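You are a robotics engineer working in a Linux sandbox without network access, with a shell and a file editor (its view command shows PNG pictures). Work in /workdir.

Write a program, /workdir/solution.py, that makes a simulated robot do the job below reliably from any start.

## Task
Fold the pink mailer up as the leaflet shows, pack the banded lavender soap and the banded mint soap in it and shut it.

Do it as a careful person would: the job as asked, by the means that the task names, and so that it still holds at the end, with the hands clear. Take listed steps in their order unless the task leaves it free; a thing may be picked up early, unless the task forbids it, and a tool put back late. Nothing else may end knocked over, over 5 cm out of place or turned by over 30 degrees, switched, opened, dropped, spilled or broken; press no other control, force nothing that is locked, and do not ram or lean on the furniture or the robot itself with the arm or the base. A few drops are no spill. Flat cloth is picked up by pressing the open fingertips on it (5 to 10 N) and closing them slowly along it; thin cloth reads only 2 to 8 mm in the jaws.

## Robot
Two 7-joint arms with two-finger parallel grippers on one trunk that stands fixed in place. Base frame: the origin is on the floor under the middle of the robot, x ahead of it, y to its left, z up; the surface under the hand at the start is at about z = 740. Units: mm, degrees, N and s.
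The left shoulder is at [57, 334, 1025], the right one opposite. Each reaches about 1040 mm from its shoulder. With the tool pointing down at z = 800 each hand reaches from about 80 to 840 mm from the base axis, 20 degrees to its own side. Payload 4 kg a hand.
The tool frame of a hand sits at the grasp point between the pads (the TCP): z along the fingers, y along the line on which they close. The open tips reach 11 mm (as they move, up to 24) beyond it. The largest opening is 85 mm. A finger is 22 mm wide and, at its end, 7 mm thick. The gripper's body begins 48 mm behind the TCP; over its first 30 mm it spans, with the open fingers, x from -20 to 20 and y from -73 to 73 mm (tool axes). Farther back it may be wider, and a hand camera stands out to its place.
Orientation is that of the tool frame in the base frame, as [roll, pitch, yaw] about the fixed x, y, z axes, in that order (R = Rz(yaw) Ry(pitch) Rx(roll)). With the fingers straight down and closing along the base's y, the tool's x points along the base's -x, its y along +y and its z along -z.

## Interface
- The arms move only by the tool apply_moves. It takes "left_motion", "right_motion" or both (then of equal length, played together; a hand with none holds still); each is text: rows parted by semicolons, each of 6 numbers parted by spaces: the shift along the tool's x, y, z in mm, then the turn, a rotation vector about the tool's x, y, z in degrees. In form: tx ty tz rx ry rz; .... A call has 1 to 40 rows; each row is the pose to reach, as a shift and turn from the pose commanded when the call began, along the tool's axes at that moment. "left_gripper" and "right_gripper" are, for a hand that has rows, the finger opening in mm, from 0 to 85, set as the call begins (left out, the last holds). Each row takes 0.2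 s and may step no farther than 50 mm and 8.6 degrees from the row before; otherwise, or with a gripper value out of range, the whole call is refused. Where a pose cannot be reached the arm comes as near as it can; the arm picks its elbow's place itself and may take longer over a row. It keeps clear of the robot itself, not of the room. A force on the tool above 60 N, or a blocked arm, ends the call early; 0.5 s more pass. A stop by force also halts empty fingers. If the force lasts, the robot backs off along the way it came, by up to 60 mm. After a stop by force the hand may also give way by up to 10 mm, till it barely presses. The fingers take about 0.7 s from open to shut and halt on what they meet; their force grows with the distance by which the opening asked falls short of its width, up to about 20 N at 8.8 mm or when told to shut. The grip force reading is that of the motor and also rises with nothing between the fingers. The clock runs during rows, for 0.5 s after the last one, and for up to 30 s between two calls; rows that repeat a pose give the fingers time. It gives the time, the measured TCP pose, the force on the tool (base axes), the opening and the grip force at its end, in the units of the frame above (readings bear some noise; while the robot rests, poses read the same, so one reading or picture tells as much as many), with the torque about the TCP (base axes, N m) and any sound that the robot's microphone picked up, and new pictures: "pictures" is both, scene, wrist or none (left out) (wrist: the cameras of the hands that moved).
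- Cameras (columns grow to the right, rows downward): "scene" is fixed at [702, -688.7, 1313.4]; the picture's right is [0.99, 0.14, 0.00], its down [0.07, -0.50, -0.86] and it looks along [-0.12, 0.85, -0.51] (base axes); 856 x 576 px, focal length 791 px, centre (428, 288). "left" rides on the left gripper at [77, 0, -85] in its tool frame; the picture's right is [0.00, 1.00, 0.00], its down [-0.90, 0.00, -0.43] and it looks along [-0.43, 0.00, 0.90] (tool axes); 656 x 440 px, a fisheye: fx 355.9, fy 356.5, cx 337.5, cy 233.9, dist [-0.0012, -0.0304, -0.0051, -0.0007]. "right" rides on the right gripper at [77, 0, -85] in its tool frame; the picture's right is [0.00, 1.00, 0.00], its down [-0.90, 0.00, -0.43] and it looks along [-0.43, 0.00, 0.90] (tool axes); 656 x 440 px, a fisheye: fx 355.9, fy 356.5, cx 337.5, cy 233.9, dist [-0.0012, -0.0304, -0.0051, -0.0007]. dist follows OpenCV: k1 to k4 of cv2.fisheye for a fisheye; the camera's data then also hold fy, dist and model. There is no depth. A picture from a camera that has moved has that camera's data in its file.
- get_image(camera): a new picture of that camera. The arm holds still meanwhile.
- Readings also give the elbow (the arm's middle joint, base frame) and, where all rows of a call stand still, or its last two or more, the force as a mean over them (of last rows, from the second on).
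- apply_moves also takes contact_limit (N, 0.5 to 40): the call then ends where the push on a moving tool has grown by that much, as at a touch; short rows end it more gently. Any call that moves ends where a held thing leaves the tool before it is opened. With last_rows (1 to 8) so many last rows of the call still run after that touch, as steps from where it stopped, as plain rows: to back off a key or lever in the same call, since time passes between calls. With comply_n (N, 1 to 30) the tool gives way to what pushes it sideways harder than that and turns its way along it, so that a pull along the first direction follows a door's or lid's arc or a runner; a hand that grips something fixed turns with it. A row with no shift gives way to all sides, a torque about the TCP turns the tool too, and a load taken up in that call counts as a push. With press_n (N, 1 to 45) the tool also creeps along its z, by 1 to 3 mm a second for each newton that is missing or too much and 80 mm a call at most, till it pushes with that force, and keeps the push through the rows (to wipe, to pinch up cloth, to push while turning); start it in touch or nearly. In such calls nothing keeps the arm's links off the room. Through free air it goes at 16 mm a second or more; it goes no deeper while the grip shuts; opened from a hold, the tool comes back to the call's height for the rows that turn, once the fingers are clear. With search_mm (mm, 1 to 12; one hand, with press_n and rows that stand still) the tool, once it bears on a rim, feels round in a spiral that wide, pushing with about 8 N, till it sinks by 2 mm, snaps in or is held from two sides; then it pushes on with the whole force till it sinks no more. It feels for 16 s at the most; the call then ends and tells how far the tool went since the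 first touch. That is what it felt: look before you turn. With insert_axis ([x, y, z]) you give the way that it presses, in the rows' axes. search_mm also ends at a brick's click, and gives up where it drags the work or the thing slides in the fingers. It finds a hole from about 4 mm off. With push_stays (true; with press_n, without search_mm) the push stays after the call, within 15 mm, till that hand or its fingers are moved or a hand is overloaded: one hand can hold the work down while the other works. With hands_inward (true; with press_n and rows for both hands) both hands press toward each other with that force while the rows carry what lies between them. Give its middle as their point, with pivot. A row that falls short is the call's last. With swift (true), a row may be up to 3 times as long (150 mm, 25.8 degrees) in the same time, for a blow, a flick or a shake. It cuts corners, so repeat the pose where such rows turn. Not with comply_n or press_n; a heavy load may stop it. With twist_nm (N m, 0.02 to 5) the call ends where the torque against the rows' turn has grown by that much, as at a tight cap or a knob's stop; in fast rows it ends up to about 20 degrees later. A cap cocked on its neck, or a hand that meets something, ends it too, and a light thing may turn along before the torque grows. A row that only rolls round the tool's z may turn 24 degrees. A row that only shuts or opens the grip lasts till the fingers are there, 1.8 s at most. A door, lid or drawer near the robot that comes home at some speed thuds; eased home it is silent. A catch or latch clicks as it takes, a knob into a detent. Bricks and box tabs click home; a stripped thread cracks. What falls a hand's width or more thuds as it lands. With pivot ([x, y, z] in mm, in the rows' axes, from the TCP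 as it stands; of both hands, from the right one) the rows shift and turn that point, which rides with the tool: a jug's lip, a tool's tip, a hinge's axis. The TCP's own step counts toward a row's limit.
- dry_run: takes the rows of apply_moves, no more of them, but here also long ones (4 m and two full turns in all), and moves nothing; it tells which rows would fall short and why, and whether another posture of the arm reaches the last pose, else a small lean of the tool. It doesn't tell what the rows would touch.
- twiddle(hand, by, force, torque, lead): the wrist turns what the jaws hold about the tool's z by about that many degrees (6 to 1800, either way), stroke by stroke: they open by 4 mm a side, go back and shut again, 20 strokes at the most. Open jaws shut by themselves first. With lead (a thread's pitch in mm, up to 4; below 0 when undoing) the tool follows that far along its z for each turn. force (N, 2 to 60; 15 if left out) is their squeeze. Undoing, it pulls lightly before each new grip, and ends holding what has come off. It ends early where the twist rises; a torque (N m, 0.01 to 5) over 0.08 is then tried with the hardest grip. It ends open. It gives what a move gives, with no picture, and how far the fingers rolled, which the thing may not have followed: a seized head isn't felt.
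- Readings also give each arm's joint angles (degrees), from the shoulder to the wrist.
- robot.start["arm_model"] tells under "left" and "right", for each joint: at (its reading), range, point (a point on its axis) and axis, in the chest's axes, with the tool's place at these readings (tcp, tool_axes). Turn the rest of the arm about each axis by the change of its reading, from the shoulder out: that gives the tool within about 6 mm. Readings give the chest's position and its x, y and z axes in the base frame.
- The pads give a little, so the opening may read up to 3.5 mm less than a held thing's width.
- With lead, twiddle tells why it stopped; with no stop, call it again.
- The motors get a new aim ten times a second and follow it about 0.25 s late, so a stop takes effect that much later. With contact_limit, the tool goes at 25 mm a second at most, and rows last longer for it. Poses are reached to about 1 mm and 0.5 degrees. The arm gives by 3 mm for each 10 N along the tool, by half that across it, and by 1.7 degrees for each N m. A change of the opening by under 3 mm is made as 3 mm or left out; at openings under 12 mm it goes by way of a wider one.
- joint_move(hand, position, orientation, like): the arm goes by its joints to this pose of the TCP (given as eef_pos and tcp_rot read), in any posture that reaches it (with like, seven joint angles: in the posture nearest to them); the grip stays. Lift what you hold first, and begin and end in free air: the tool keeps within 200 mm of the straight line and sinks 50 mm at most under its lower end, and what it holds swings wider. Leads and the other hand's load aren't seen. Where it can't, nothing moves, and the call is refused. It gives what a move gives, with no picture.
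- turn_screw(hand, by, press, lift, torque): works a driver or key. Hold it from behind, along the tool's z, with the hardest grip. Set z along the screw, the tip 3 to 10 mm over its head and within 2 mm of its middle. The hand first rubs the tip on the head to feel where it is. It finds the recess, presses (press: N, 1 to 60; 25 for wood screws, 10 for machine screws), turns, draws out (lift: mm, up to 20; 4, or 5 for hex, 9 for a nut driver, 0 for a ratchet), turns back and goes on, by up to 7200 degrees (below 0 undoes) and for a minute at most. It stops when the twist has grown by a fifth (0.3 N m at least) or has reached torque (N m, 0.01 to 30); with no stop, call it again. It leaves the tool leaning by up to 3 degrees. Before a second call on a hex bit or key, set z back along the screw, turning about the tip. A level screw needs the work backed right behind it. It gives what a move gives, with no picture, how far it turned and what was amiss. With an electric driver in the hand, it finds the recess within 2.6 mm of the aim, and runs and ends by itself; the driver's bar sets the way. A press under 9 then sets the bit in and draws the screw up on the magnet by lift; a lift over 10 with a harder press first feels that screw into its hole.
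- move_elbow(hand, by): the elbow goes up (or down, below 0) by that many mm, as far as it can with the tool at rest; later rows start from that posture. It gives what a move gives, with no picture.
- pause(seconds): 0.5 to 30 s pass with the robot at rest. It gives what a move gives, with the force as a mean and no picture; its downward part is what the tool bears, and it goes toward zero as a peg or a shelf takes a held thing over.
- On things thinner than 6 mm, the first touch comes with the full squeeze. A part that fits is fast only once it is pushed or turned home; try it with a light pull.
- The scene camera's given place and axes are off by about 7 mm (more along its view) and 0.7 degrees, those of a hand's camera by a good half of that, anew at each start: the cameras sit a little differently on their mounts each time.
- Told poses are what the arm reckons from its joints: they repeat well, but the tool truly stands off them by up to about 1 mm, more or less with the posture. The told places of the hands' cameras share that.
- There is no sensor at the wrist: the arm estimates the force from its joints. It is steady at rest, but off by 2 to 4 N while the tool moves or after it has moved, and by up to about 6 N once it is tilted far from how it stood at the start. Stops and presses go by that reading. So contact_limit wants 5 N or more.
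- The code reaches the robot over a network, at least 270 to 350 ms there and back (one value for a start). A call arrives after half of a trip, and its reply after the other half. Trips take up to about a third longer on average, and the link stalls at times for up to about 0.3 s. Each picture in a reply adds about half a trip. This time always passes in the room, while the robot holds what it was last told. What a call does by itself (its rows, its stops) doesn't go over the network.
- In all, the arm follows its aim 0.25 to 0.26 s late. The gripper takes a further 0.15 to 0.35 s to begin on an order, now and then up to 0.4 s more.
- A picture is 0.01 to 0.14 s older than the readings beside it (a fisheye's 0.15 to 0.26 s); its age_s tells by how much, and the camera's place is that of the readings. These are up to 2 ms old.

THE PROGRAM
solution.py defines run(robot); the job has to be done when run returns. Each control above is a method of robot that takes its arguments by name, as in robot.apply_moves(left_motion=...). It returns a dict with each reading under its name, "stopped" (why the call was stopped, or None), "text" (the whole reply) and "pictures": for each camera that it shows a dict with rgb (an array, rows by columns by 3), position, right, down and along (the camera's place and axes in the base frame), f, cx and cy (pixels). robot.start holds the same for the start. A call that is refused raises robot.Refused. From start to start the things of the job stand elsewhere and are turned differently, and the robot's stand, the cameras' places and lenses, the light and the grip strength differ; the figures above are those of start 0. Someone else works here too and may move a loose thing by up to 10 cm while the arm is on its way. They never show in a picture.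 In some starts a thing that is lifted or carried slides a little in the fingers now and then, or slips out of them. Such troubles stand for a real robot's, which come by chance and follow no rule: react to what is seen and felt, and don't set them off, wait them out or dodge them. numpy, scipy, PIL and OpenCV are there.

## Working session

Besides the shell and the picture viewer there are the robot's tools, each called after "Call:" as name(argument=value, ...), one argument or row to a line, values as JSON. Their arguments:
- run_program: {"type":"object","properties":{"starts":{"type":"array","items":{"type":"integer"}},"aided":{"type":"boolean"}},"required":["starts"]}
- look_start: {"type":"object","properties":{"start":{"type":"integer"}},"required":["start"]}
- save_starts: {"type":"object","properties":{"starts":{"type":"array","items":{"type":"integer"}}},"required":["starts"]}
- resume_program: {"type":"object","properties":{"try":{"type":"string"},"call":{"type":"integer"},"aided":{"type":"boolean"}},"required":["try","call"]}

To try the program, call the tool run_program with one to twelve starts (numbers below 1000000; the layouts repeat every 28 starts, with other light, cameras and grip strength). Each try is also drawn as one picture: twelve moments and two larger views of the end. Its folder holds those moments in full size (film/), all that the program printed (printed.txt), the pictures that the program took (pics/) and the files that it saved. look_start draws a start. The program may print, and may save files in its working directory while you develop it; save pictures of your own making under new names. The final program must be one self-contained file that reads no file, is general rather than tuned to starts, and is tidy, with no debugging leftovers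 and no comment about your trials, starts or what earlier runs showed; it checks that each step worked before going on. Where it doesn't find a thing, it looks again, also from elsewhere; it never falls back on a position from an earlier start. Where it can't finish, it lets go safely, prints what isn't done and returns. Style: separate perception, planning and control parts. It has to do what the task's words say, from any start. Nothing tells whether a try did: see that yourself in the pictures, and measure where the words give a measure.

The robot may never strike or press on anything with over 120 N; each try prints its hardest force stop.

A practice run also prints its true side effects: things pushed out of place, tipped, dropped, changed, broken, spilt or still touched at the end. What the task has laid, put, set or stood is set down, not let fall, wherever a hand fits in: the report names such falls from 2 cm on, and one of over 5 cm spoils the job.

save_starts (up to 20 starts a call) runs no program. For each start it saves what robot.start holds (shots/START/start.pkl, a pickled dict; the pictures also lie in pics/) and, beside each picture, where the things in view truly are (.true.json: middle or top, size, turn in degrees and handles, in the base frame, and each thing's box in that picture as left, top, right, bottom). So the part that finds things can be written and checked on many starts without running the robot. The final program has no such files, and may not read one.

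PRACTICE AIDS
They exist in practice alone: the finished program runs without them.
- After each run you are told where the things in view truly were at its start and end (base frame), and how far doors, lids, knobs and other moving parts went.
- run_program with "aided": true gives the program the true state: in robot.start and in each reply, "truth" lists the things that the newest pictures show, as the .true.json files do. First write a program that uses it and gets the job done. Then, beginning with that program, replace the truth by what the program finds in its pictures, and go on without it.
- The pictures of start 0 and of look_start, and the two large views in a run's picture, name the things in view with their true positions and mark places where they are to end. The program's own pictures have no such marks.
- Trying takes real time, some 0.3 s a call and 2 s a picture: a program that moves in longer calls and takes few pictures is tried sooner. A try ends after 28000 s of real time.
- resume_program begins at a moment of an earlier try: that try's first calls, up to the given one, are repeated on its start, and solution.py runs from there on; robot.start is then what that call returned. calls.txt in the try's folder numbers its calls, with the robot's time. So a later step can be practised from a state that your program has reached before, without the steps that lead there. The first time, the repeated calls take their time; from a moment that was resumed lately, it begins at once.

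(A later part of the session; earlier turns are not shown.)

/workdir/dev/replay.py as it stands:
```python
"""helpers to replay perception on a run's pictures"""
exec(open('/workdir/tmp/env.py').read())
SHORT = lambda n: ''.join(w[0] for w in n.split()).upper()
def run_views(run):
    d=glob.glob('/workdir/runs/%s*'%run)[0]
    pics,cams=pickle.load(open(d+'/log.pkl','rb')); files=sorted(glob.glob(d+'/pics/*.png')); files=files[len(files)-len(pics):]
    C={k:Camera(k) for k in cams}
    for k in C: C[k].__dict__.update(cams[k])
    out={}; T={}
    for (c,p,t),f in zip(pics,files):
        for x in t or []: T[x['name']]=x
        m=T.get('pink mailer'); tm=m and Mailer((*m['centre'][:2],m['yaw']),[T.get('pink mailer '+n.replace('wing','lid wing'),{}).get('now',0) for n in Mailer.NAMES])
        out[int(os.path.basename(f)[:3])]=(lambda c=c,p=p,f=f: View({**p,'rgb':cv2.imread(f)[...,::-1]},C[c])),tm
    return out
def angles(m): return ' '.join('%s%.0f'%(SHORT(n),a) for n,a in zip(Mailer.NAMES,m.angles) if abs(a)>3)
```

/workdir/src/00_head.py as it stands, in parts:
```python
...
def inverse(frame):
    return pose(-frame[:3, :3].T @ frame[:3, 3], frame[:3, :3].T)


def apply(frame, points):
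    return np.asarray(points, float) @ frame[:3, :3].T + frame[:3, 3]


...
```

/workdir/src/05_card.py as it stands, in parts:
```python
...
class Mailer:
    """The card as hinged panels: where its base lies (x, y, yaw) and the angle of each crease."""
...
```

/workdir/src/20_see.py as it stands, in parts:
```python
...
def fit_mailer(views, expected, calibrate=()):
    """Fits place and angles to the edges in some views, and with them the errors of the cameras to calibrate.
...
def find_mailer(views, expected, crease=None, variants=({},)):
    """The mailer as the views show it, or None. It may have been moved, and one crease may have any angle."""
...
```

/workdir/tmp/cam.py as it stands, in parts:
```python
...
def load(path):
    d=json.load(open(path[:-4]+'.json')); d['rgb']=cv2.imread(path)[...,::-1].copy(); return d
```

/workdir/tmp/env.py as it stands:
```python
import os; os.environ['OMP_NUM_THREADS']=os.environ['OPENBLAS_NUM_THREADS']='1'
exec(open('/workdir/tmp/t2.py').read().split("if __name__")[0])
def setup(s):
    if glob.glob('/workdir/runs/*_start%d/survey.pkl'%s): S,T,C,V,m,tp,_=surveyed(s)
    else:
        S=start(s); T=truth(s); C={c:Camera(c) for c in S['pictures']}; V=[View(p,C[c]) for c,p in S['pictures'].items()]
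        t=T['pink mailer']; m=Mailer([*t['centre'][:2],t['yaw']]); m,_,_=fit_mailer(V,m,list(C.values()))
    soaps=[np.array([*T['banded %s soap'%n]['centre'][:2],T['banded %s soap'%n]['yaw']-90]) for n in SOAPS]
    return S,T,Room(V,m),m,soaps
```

View /workdir/tmp/a.png

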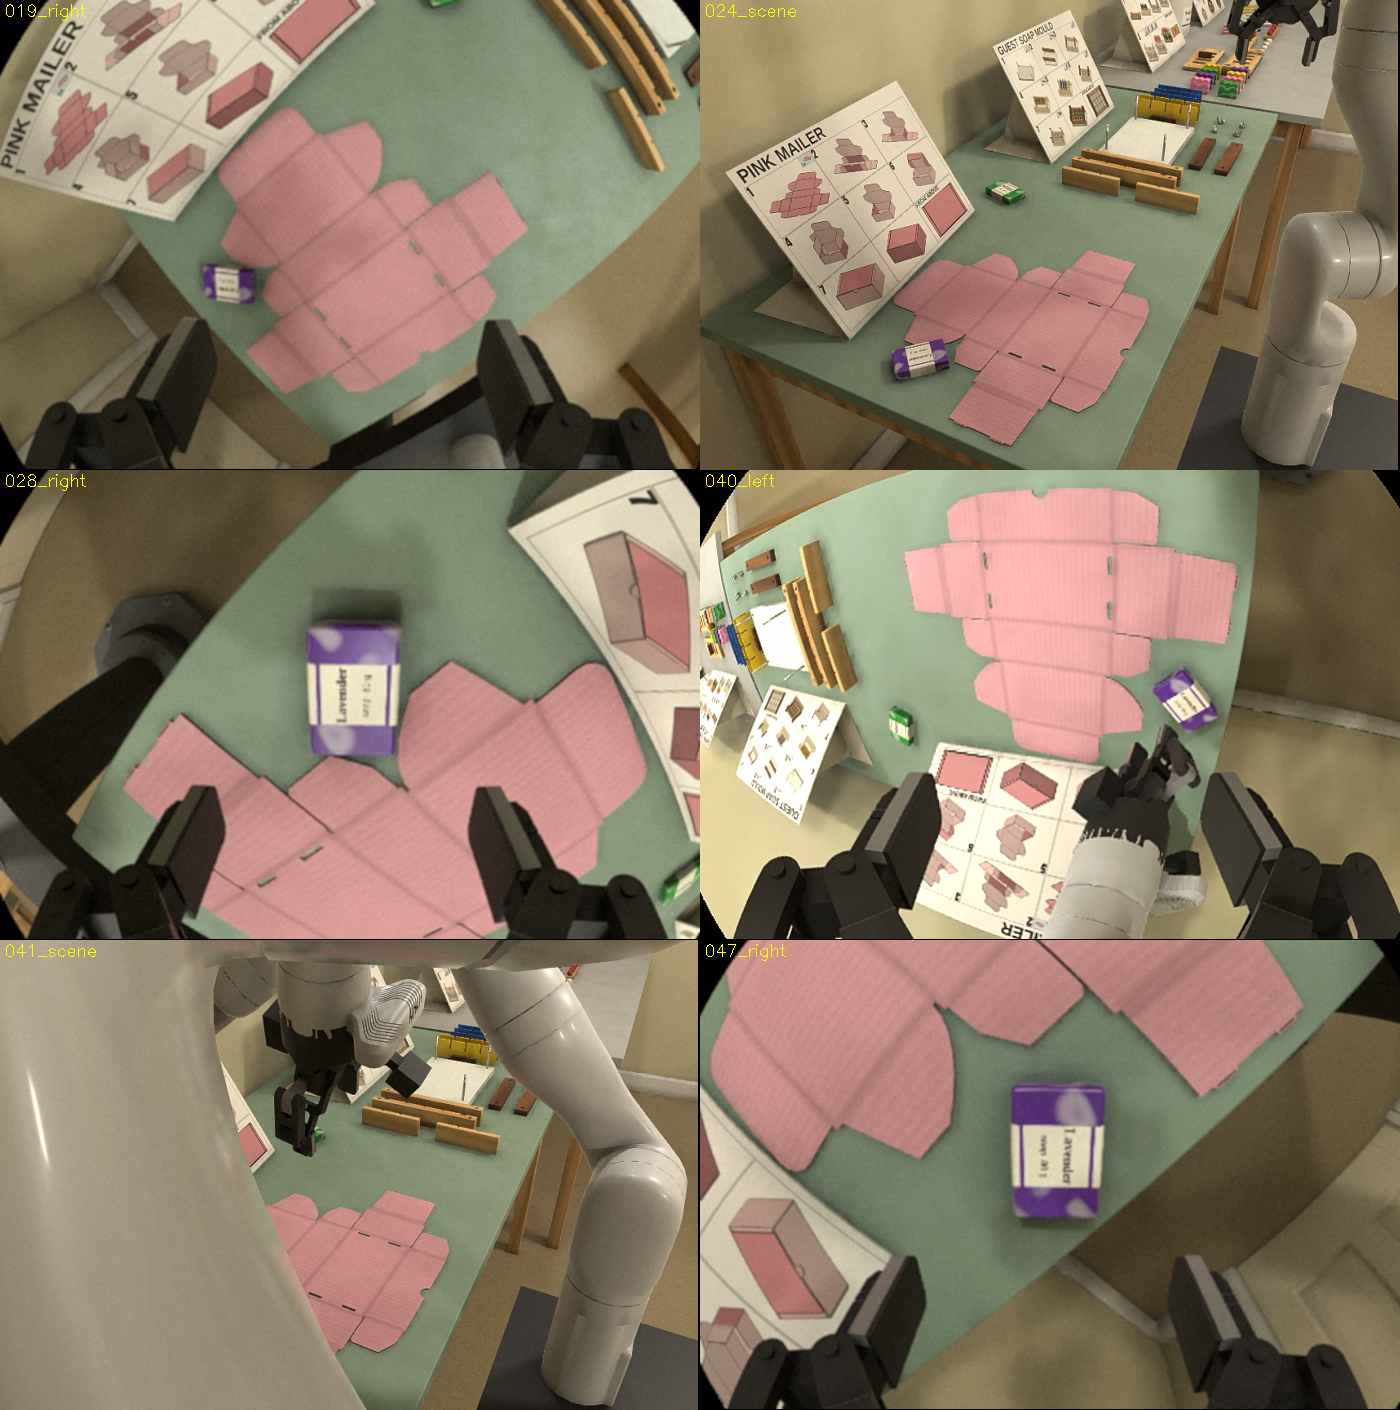

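```bash
cd /workdir && cat > tmp/p5.py <<'EOF'
exec(open('/workdir/dev/replay.py').read())
def st(run,n):
    s=pickle.load(open(glob.glob('/workdir/runs/%s*/state_%03d.pkl'%(run,n))[0],'rb')); return Mailer(s['place'],s['angles'])
for run,n,a,b in (('078_start345',79,6,16),('078_start362',237,0,0)):
    V=run_views(run); ks=sorted(V); d=glob.glob('/workdir/runs/%s*'%run)[0]
    kind={int(os.path.basename(f)[:3]):f.split('_')[-1][:-4] for f in glob.glob(d+'/pics/*.png')}
    pairs=[(a,b) for a,b in zip(ks,ks[1:]) if kind[a]!='scene' and kind[b]=='scene']
    print(pairs)
    m=st(run,n); ref=m
    sel=[p for p in pairs if (95<p[0]<185 if '345' in run else 270<p[0]<345)]
    for P in sel:
        views=[V[k][0]() for k in P]; f=find_mailer(views,m,'back wall' if '345' in run else None)
        if f is None: print(P,None); continue
        loc=lambda x,pt: apply(inverse(ref.frame),apply(x.frame,pt))[:2]
        hv,_,_=fit_mailer(views[:1],f); sv,_,_=fit_mailer(views[1:],f)
        pt=(-71.5,250,0) if '345' in run else (-222,0,0)
        print(P,f.place.round(1),angles(f),'edge',loc(f,pt).round(1),'hand',loc(hv,pt).round(1),'scene',loc(sv,pt).round(1))
EOF
python tmp/p5.py; grep -h "back wall" runs/0[4-7]*/printed.txt | grep -E "BW=([0-9]|[12][0-9]) " | cut -c1-230
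```

```text
[(21, 24), (50, 51), (57, 58), (66, 67), (77, 78), (89, 90), (99, 100), (113, 114), (126, 127), (130, 131), (139, 140), (150, 151), (154, 155), (162, 164), (174, 175), (183, 184), (193, 194), (206, 207), (211, 212), (225, 226), (238, 239), (249, 250), (263, 264), (275, 276), (286, 287), (296, 297), (317, 318), (326, 327), (339, 340), (360, 361), (369, 370), (393, 394), (413, 414), (423, 424), (428, 429), (441, 442), (455, 456), (461, 462), (469, 470), (483, 484), (489, 490), (497, 498), (511, 512), (516, 517), (524, 525), (538, 539)]
(99, 100) [387.3  -4.7 -76.6] FW81 LFE-6 RFE-6 edge [-71.5 250. ] hand [-71.8 249.6] scene [-71.4 250.6]
(113, 114) [387.9  -4.7 -76.5] FW81 LFE-6 RFE-6 edge [-71.8 250.4] hand [-71.9 250.4] scene [-71.3 250.8]
(126, 127) [387.6  -5.5 -77.5] FW75 LFE-6 RFE-6 edge [-66.7 251.2] hand [-66.9 250.8] scene [-66.6 252.4]
(130, 131) [387.4  -6.5 -77.4] FW81 LFE-6 RFE-6 edge [-66.1 250.7] hand [-66.  250.5] scene [-66.  251.6]
(139, 140) [387.7  -5.8 -77.4] FW81 LFE-6 RFE-6 edge [-66.7 251.2] hand [-66.9 250.9] scene [-66.5 251.8]
(150, 151) [388.4  -6.5 -78.5] FW81 LFE-6 RFE-6 edge [-61. 253.] hand [-61.1 252.7] scene [-60.9 253.5]
(154, 155) [387.9  -7.1 -78.6] FW81 LFE-6 RFE-6 edge [-60.5 252.3] hand [-60.7 252. ] scene [-60.4 252.9]
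(162, 164) [388.   -6.9 -78.6] FW81 LFE-6 RFE-6 edge [-60.6 252.5] hand [-60.7 252.3] scene [-60.5 252.9]
(174, 175) [389.   -7.5 -80.5] FW81 BW26 LFE-6 RFE-6 edge [-51.4 255.2] hand [-51.7 255. ] scene [-51.1 255.6]
(183, 184) [387.6  -7.7 -80.6] FW81 BW24 LFE-6 RFE-6 edge [-51.1 254. ] hand [-51.5 253.7] scene [-50.5 254.2]
[(21, 24), (40, 41), (65, 66), (73, 74), (81, 82), (91, 92), (98, 99), (108, 109), (121, 122), (127, 128), (143, 144), (155, 156), (166, 167), (177, 178), (191, 192), (203, 204), (212, 213), (226, 227), (239, 240), (250, 251), (260, 261), (269, 270), (289, 290), (294, 295), (303, 304), (324, 325), (333, 334), (347, 348), (352, 353), (366, 367), (388, 389), (400, 401), (410, 411), (435, 436), (453, 454), (463, 464), (477, 478), (482, 483), (490, 491), (504, 505), (509, 510), (519, 520), (533, 534), (539, 540), (547, 548), (561, 562)]
(289, 290) [ 387.4 -364.2  -89.6] FW90 BW89 LFE82 LBE85 RFE82 RBE76 edge [-221.2   -0.1] hand [-221.5   -0.3] scene [-220.2    0.9]
(294, 295) [ 387.  -364.   -89.6] FW78 BW89 LFE82 LBE85 RFE82 RBE76 edge [-221.4   -0.4] hand [-221.7   -0.5] scene [-220.6    0.3]
(303, 304) [ 388.2 -365.   -89.8] FW90 BW89 LFE82 LBE85 RFE82 RBE76 edge [-220.4    1.6] hand [-220.9    1.8] scene [-219.2    2.4]
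(324, 325) None
(333, 334) None
[50 129s] back wall: G51l L62r e(0.6 -0.0 0.2) FW80/90 slidel [567.   1. -57.]>[ 520.  -30. -100.] L67r e(0.2 -0.0 0.6) FW80/90 G69l L76r e(0.4 0.2 0.5) S76r L87r BW=0 e(0.5 0.2 0.7)
[88 231s] back wall: L94l BW=-0 e(-0.8 -0.0 0.8) G94l L101r e(0.5 -0.2 0.6) S101r rtr1(j3 a4) L112r BW=1 e(0.8 0.6 -0.0)
[113 311s] back wall: L119l BW=-0 e(-0.5 0.0 0.1) G119l L128r e(0.3 0.1 0.1) FW80/90 slidel [525. -30. -93.]>[ 520.  -30. -100.] L133r e(0.4 0.6 0.6) FW80/90 G135l L142r e(-0.1 -0.0 0.4) S142r L153r BW=0 e(0.2 -0.1 -0.1)
[154 419s] back wall: L160l BW=-0 e(0.0 -0.4 -0.1) G160l L167r e(0.3 -0.5 -0.2) S167r rtr4(j6 r12) L178r BW=1 e(0.3 0.4 0.3)
[50 143s] back wall: G51r L61l e(-1.0 0.0 0.5) LFE-0/-9 RFE-0/-9 S61l L72l BW=23 e(-0.8 -0.4 -0.0) LFE-0/-9 RFE-0/-9
[49 115s] back wall: pick l l t0 s50 sc14 w50 STOP[63] stopped in row 18 (left hand): the force on the tool changed by as muc G65l L76r e(-1.3 -0.5 0.0) FW83/90 slidel [584.  52. -23.]>[ 480.   90. -100.] L81r e(0.3 -1.5 -0.2) FW8
[90 269s] back wall: G93r L103l e(-0.6 -0.4 -0.0) FW77/90 slider [444. 327. -65.]>[400. 330. -90.] L108l e(0.3 0.0 -0.1) FW77/90 G110r L116l e(0.2 -0.0 -0.2) S116l L127l BW=27 e(0.4 0.7 0.1)
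[49 119s] back wall: G50r L60l e(0.8 0.3 -0.0) FW82/90 LFE0/-10 RFE0/-10 slider [407. -70. -89.]>[380.  -0. -70.] L65l e(0.4 0.2 0.3) FW82/90 LFE0/-10 RFE0/-10 G67r L73l e(0.2 0.2 0.3) LFE0/-10 RFE0/-10 S73l L83l BW=26 e(0.4 0.6 0
[85 216s] back wall: G87l L97r e(1.0 0.5 -0.1) FW81/90 slidel [378. -92. -44.]>[340. -60. -80.] L102r e(1.3 0.6 0.2) FW81/90 G105r L113l e(1.2 0.5 0.1) S113l L123l BW=25 e(0.8 1.4 -0.1)
[106 256s] back wall: G108l L118r e(0.7 0.2 -0.1) FW80/90 slidel [ 408. -340.  -89.]>[ 380. -360.  -90.] L123r e(1.4 0.9 0.1) FW80/90 G125l L131r e(1.1 0.0 0.2) S131r L142r BW=1 e(1.7 0.6 0.5)
[143 378s] back wall: L149l BW=-0 e(0.2 0.5 0.3) G149l L157r e(1.2 0.4 0.4) S157r rtr4(j8) L169r BW=0 e(1.2 0.6 -0.4)
[170 483s] back wall: L175l BW=-0 e(0.4 0.1 -0.4) G175l L182r e(0.6 0.6 -0.4) S182r rtr-3(j2) L194r BW=0 e(1.2 0.2 -0.1)
[195 573s] back wall: L200l BW=-0 e(0.1 0.5 -0.2) G200l L209r e(1.3 1.1 -0.3) FW80/90 slidel [ 385. -366.  -83.]>[ 380. -360.  -90.] L214r e(0.9 0.5 0.2) FW80/90 G216l L222r e(0.7 1.1 0.2) S222r L233r BW=0 e(1.1 0.2 0.6)
[56 140s] back wall: G58r H[-8 -6 26]>[-3 -3 40]/28x2 L68l e(-0.3 -0.2 0.2) S68l L78l BW=25 e(-0.3 -0.1 -0.3)
[79 186s] back wall: G81r L91l e(1.5 1.0 0.4) slider [ 424. -423.  -73.]>[ 380. -360.  -90.] L96l e(1.4 1.4 0.1) FW77/90 G99l H[-3  7 19]>[-2  2 32]/32x3 L110r e(2.8 2.0 0.1) S110r L122r BW=26 e(2.2 2.5 -0.3)
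[89 236s] back wall: L94l BW=0 e(0.2 0.4 0.5) G94l H[-7  7 28]>[-2  2 42]/27x3 L105r e(-0.1 0.8 0.4) S105r rtr3(j5 r10) L116r BW=25 e(0.8 0.9 -0.3)
[123 322s] back wall: L135l BW=25 e(-11.8 -64.4 7.7) FW80/65
[135 363s] back wall: L145l BW=25 e(-11.8 -64.4 7.7) FW80/65
[145 394s] back wall: L155l BW=25 e(-11.8 -64.4 7.7) FW80/65
[178 470s] back wall: L183l BW=-1 e(-0.8 0.2 -0.6) G183l H[-7  6 33]>[-2  2 39]/21x2 L193r e(-0.0 0.1 -0.8) S193r L204r BW=24 e(-0.0 -0.3 -0.4)
[79 204s] back wall: G81r H[-3 -5 26]>[-2 -3 34]/17x2 L91l  S91l L102l BW=2 
[103 270s] back wall: L106l BW=2  G106r H[-5 -7 29]>[-2 -2 32]/16x2 L115l  S115l L125l BW=1 
[126 314s] back wall: L129l BW=1  G129r H[-4 -7 30]>[-2 -2 32]/16x2 L137l  S137l L147l BW=26 
[88 231s] back wall: G89r L99l  slider [ 420. -291.  -69.]>[ 380. -360.  -90.] L104l  G107l H[-3  6 15]>[ 0  2 32]/32x3 L118r  S118r L129r BW=27 
```

```bash
cd /workdir && grep -H -E "outer wall:.*OW=-?[0-9] " runs/0[3-7]*/printed.txt | cut -c1-260; echo; grep -H -c -E "outer wall:.*OW=[89][0-9] " runs/0[3-7]*/printed.txt | grep -v ":0" | tr '\n' ' '; echo; grep -H -E "front wall:.*FW=-?[0-9] " runs/0[3-7]*/printed.txt | cut -c1-200; cat tmp/x15.py | head -40; cat mk
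```

```text
runs/053_start245/printed.txt:[252 764s] left outer wall: L262l LOW=1 e(0.2 -0.3 -0.3) FW90/80 LOW1/23 LWT0/33 LIW0/66 LBE85/77
runs/053_start245/printed.txt:[264 793s] left outer wall: L274l LOW=1 e(0.2 -0.3 -0.3) FW90/80 LOW1/23 LWT0/33 LIW0/66 LBE85/77
runs/078_start362/printed.txt:[237 687s] left outer wall: S237l L256l LOW=0 
runs/078_start362/printed.txt:[258 739s] left outer wall: L261l LOW=0  G261r L270l  S270l STOP[276] stopped in row 11 (left hand): the held thing left the tool; the comma L290l LOW=90 

runs/042_start22/printed.txt:2 runs/045_start237/printed.txt:2 runs/056_start282/printed.txt:4 runs/067_start311/printed.txt:4 runs/078_start345/printed.txt:4 runs/078_start362/printed.txt:4 
runs/056_start299/printed.txt:[18 50s] front wall: pick l r t0 s50 sc14 w50 G29r L35l e(0.2 0.4 -0.0) slider [ 455. -587.  -44.]>[ 400. -330.  -90.] STOP[38] stopped in row 2 (right hand): the held th
runs/056_start299/printed.txt:[72 198s] front wall: L75l FW=-1 e(0.0 0.9 0.3) G75r L81l e(0.1 1.0 0.2) S81l L90l FW=38 e(0.5 0.7 -0.0)
runs/056_start304/printed.txt:[39 154s] front wall: L49l FW=0 e(-41.1 -3.0 -73.0)
runs/056_start304/printed.txt:[49 181s] front wall: L59l FW=0 e(-41.1 -3.0 -73.0)
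runs/056_start304/printed.txt:[59 206s] front wall: L69l FW=0 e(-41.1 -3.0 -73.0)
runs/078_start362/printed.txt:[28 84s] front wall: L31l FW=1  pick l r t0 s50 sc14 w50 G44r H[-3  1 18]>[-3  1 18]/7x0 L50l  slidePr [ 406. -385.  -91.]>[ 420. -270.  -60.] STOP[53] stopped in row 2 (
def experiment(J):
    H=J.hands; step=J.recipe.walls[2]
    def perform(stroke,*a,**k):
        if isinstance(stroke,Grasp): return old(stroke,*a,**k)
        hand=stroke.hand; o=OTHER[hand]; F=J.mailer.frame; J.flush()
        def rep(tag):
            t=J.true_mailer(); a=dict(zip(map(SHORT,Mailer.NAMES),t.angles)); R=F[:3,:3].T
            print(tag,'BW%.1f L%.1f TF%.1f z%.1f'%(a['BW'],a['L'],a['TF'],J.truth['pink mailer']['centre'][2]),'g',R@H.give(hand),'F',(R@H.force(hand)).round(),'go',R@H.give(o),'Fo',(R@H.force(o)).round(),*J.line,flush=True); J.line=[]
        J.travel(hand,[F@p for p in poses_of(stroke.moves)])
        for m in stroke.moves[:3]: H.play(hand,[m],F); rep('m')
        for p in subdivide(stroke.moves[2].poses[-1],stroke.moves[3].poses,40,8):
            try: H.move(hand,[F@p])
            except Trouble as t: print(t)
            rep('u')
        H.picture('scene'); H.picture(o)
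        for p in stroke.moves[4].poses[:7]:
            H.move(hand,[F@p],0); rep('b')
        raise SystemError
    old=J.perform; J.perform=perform
    J.look('left')
    J.fold(step,J.recipe.walls[2:]+J.recipe.lid)
#!/usr/bin/env python
"""mk [state.pkl] [experiment.py]"""
import sys,glob,zlib,base64
s=''.join(open(f).read() for f in sorted(glob.glob('/workdir/src/*.py'))+['/workdir/dev/log.py'])
for a in sys.argv[1:]: s+='\nSTATE=%r\n'%base64.b64encode(zlib.compress(open(a,'rb').read())).decode() if a.endswith('.pkl') else '\n'+open(a).read()
open('/workdir/solution.py','w').write(s)
```

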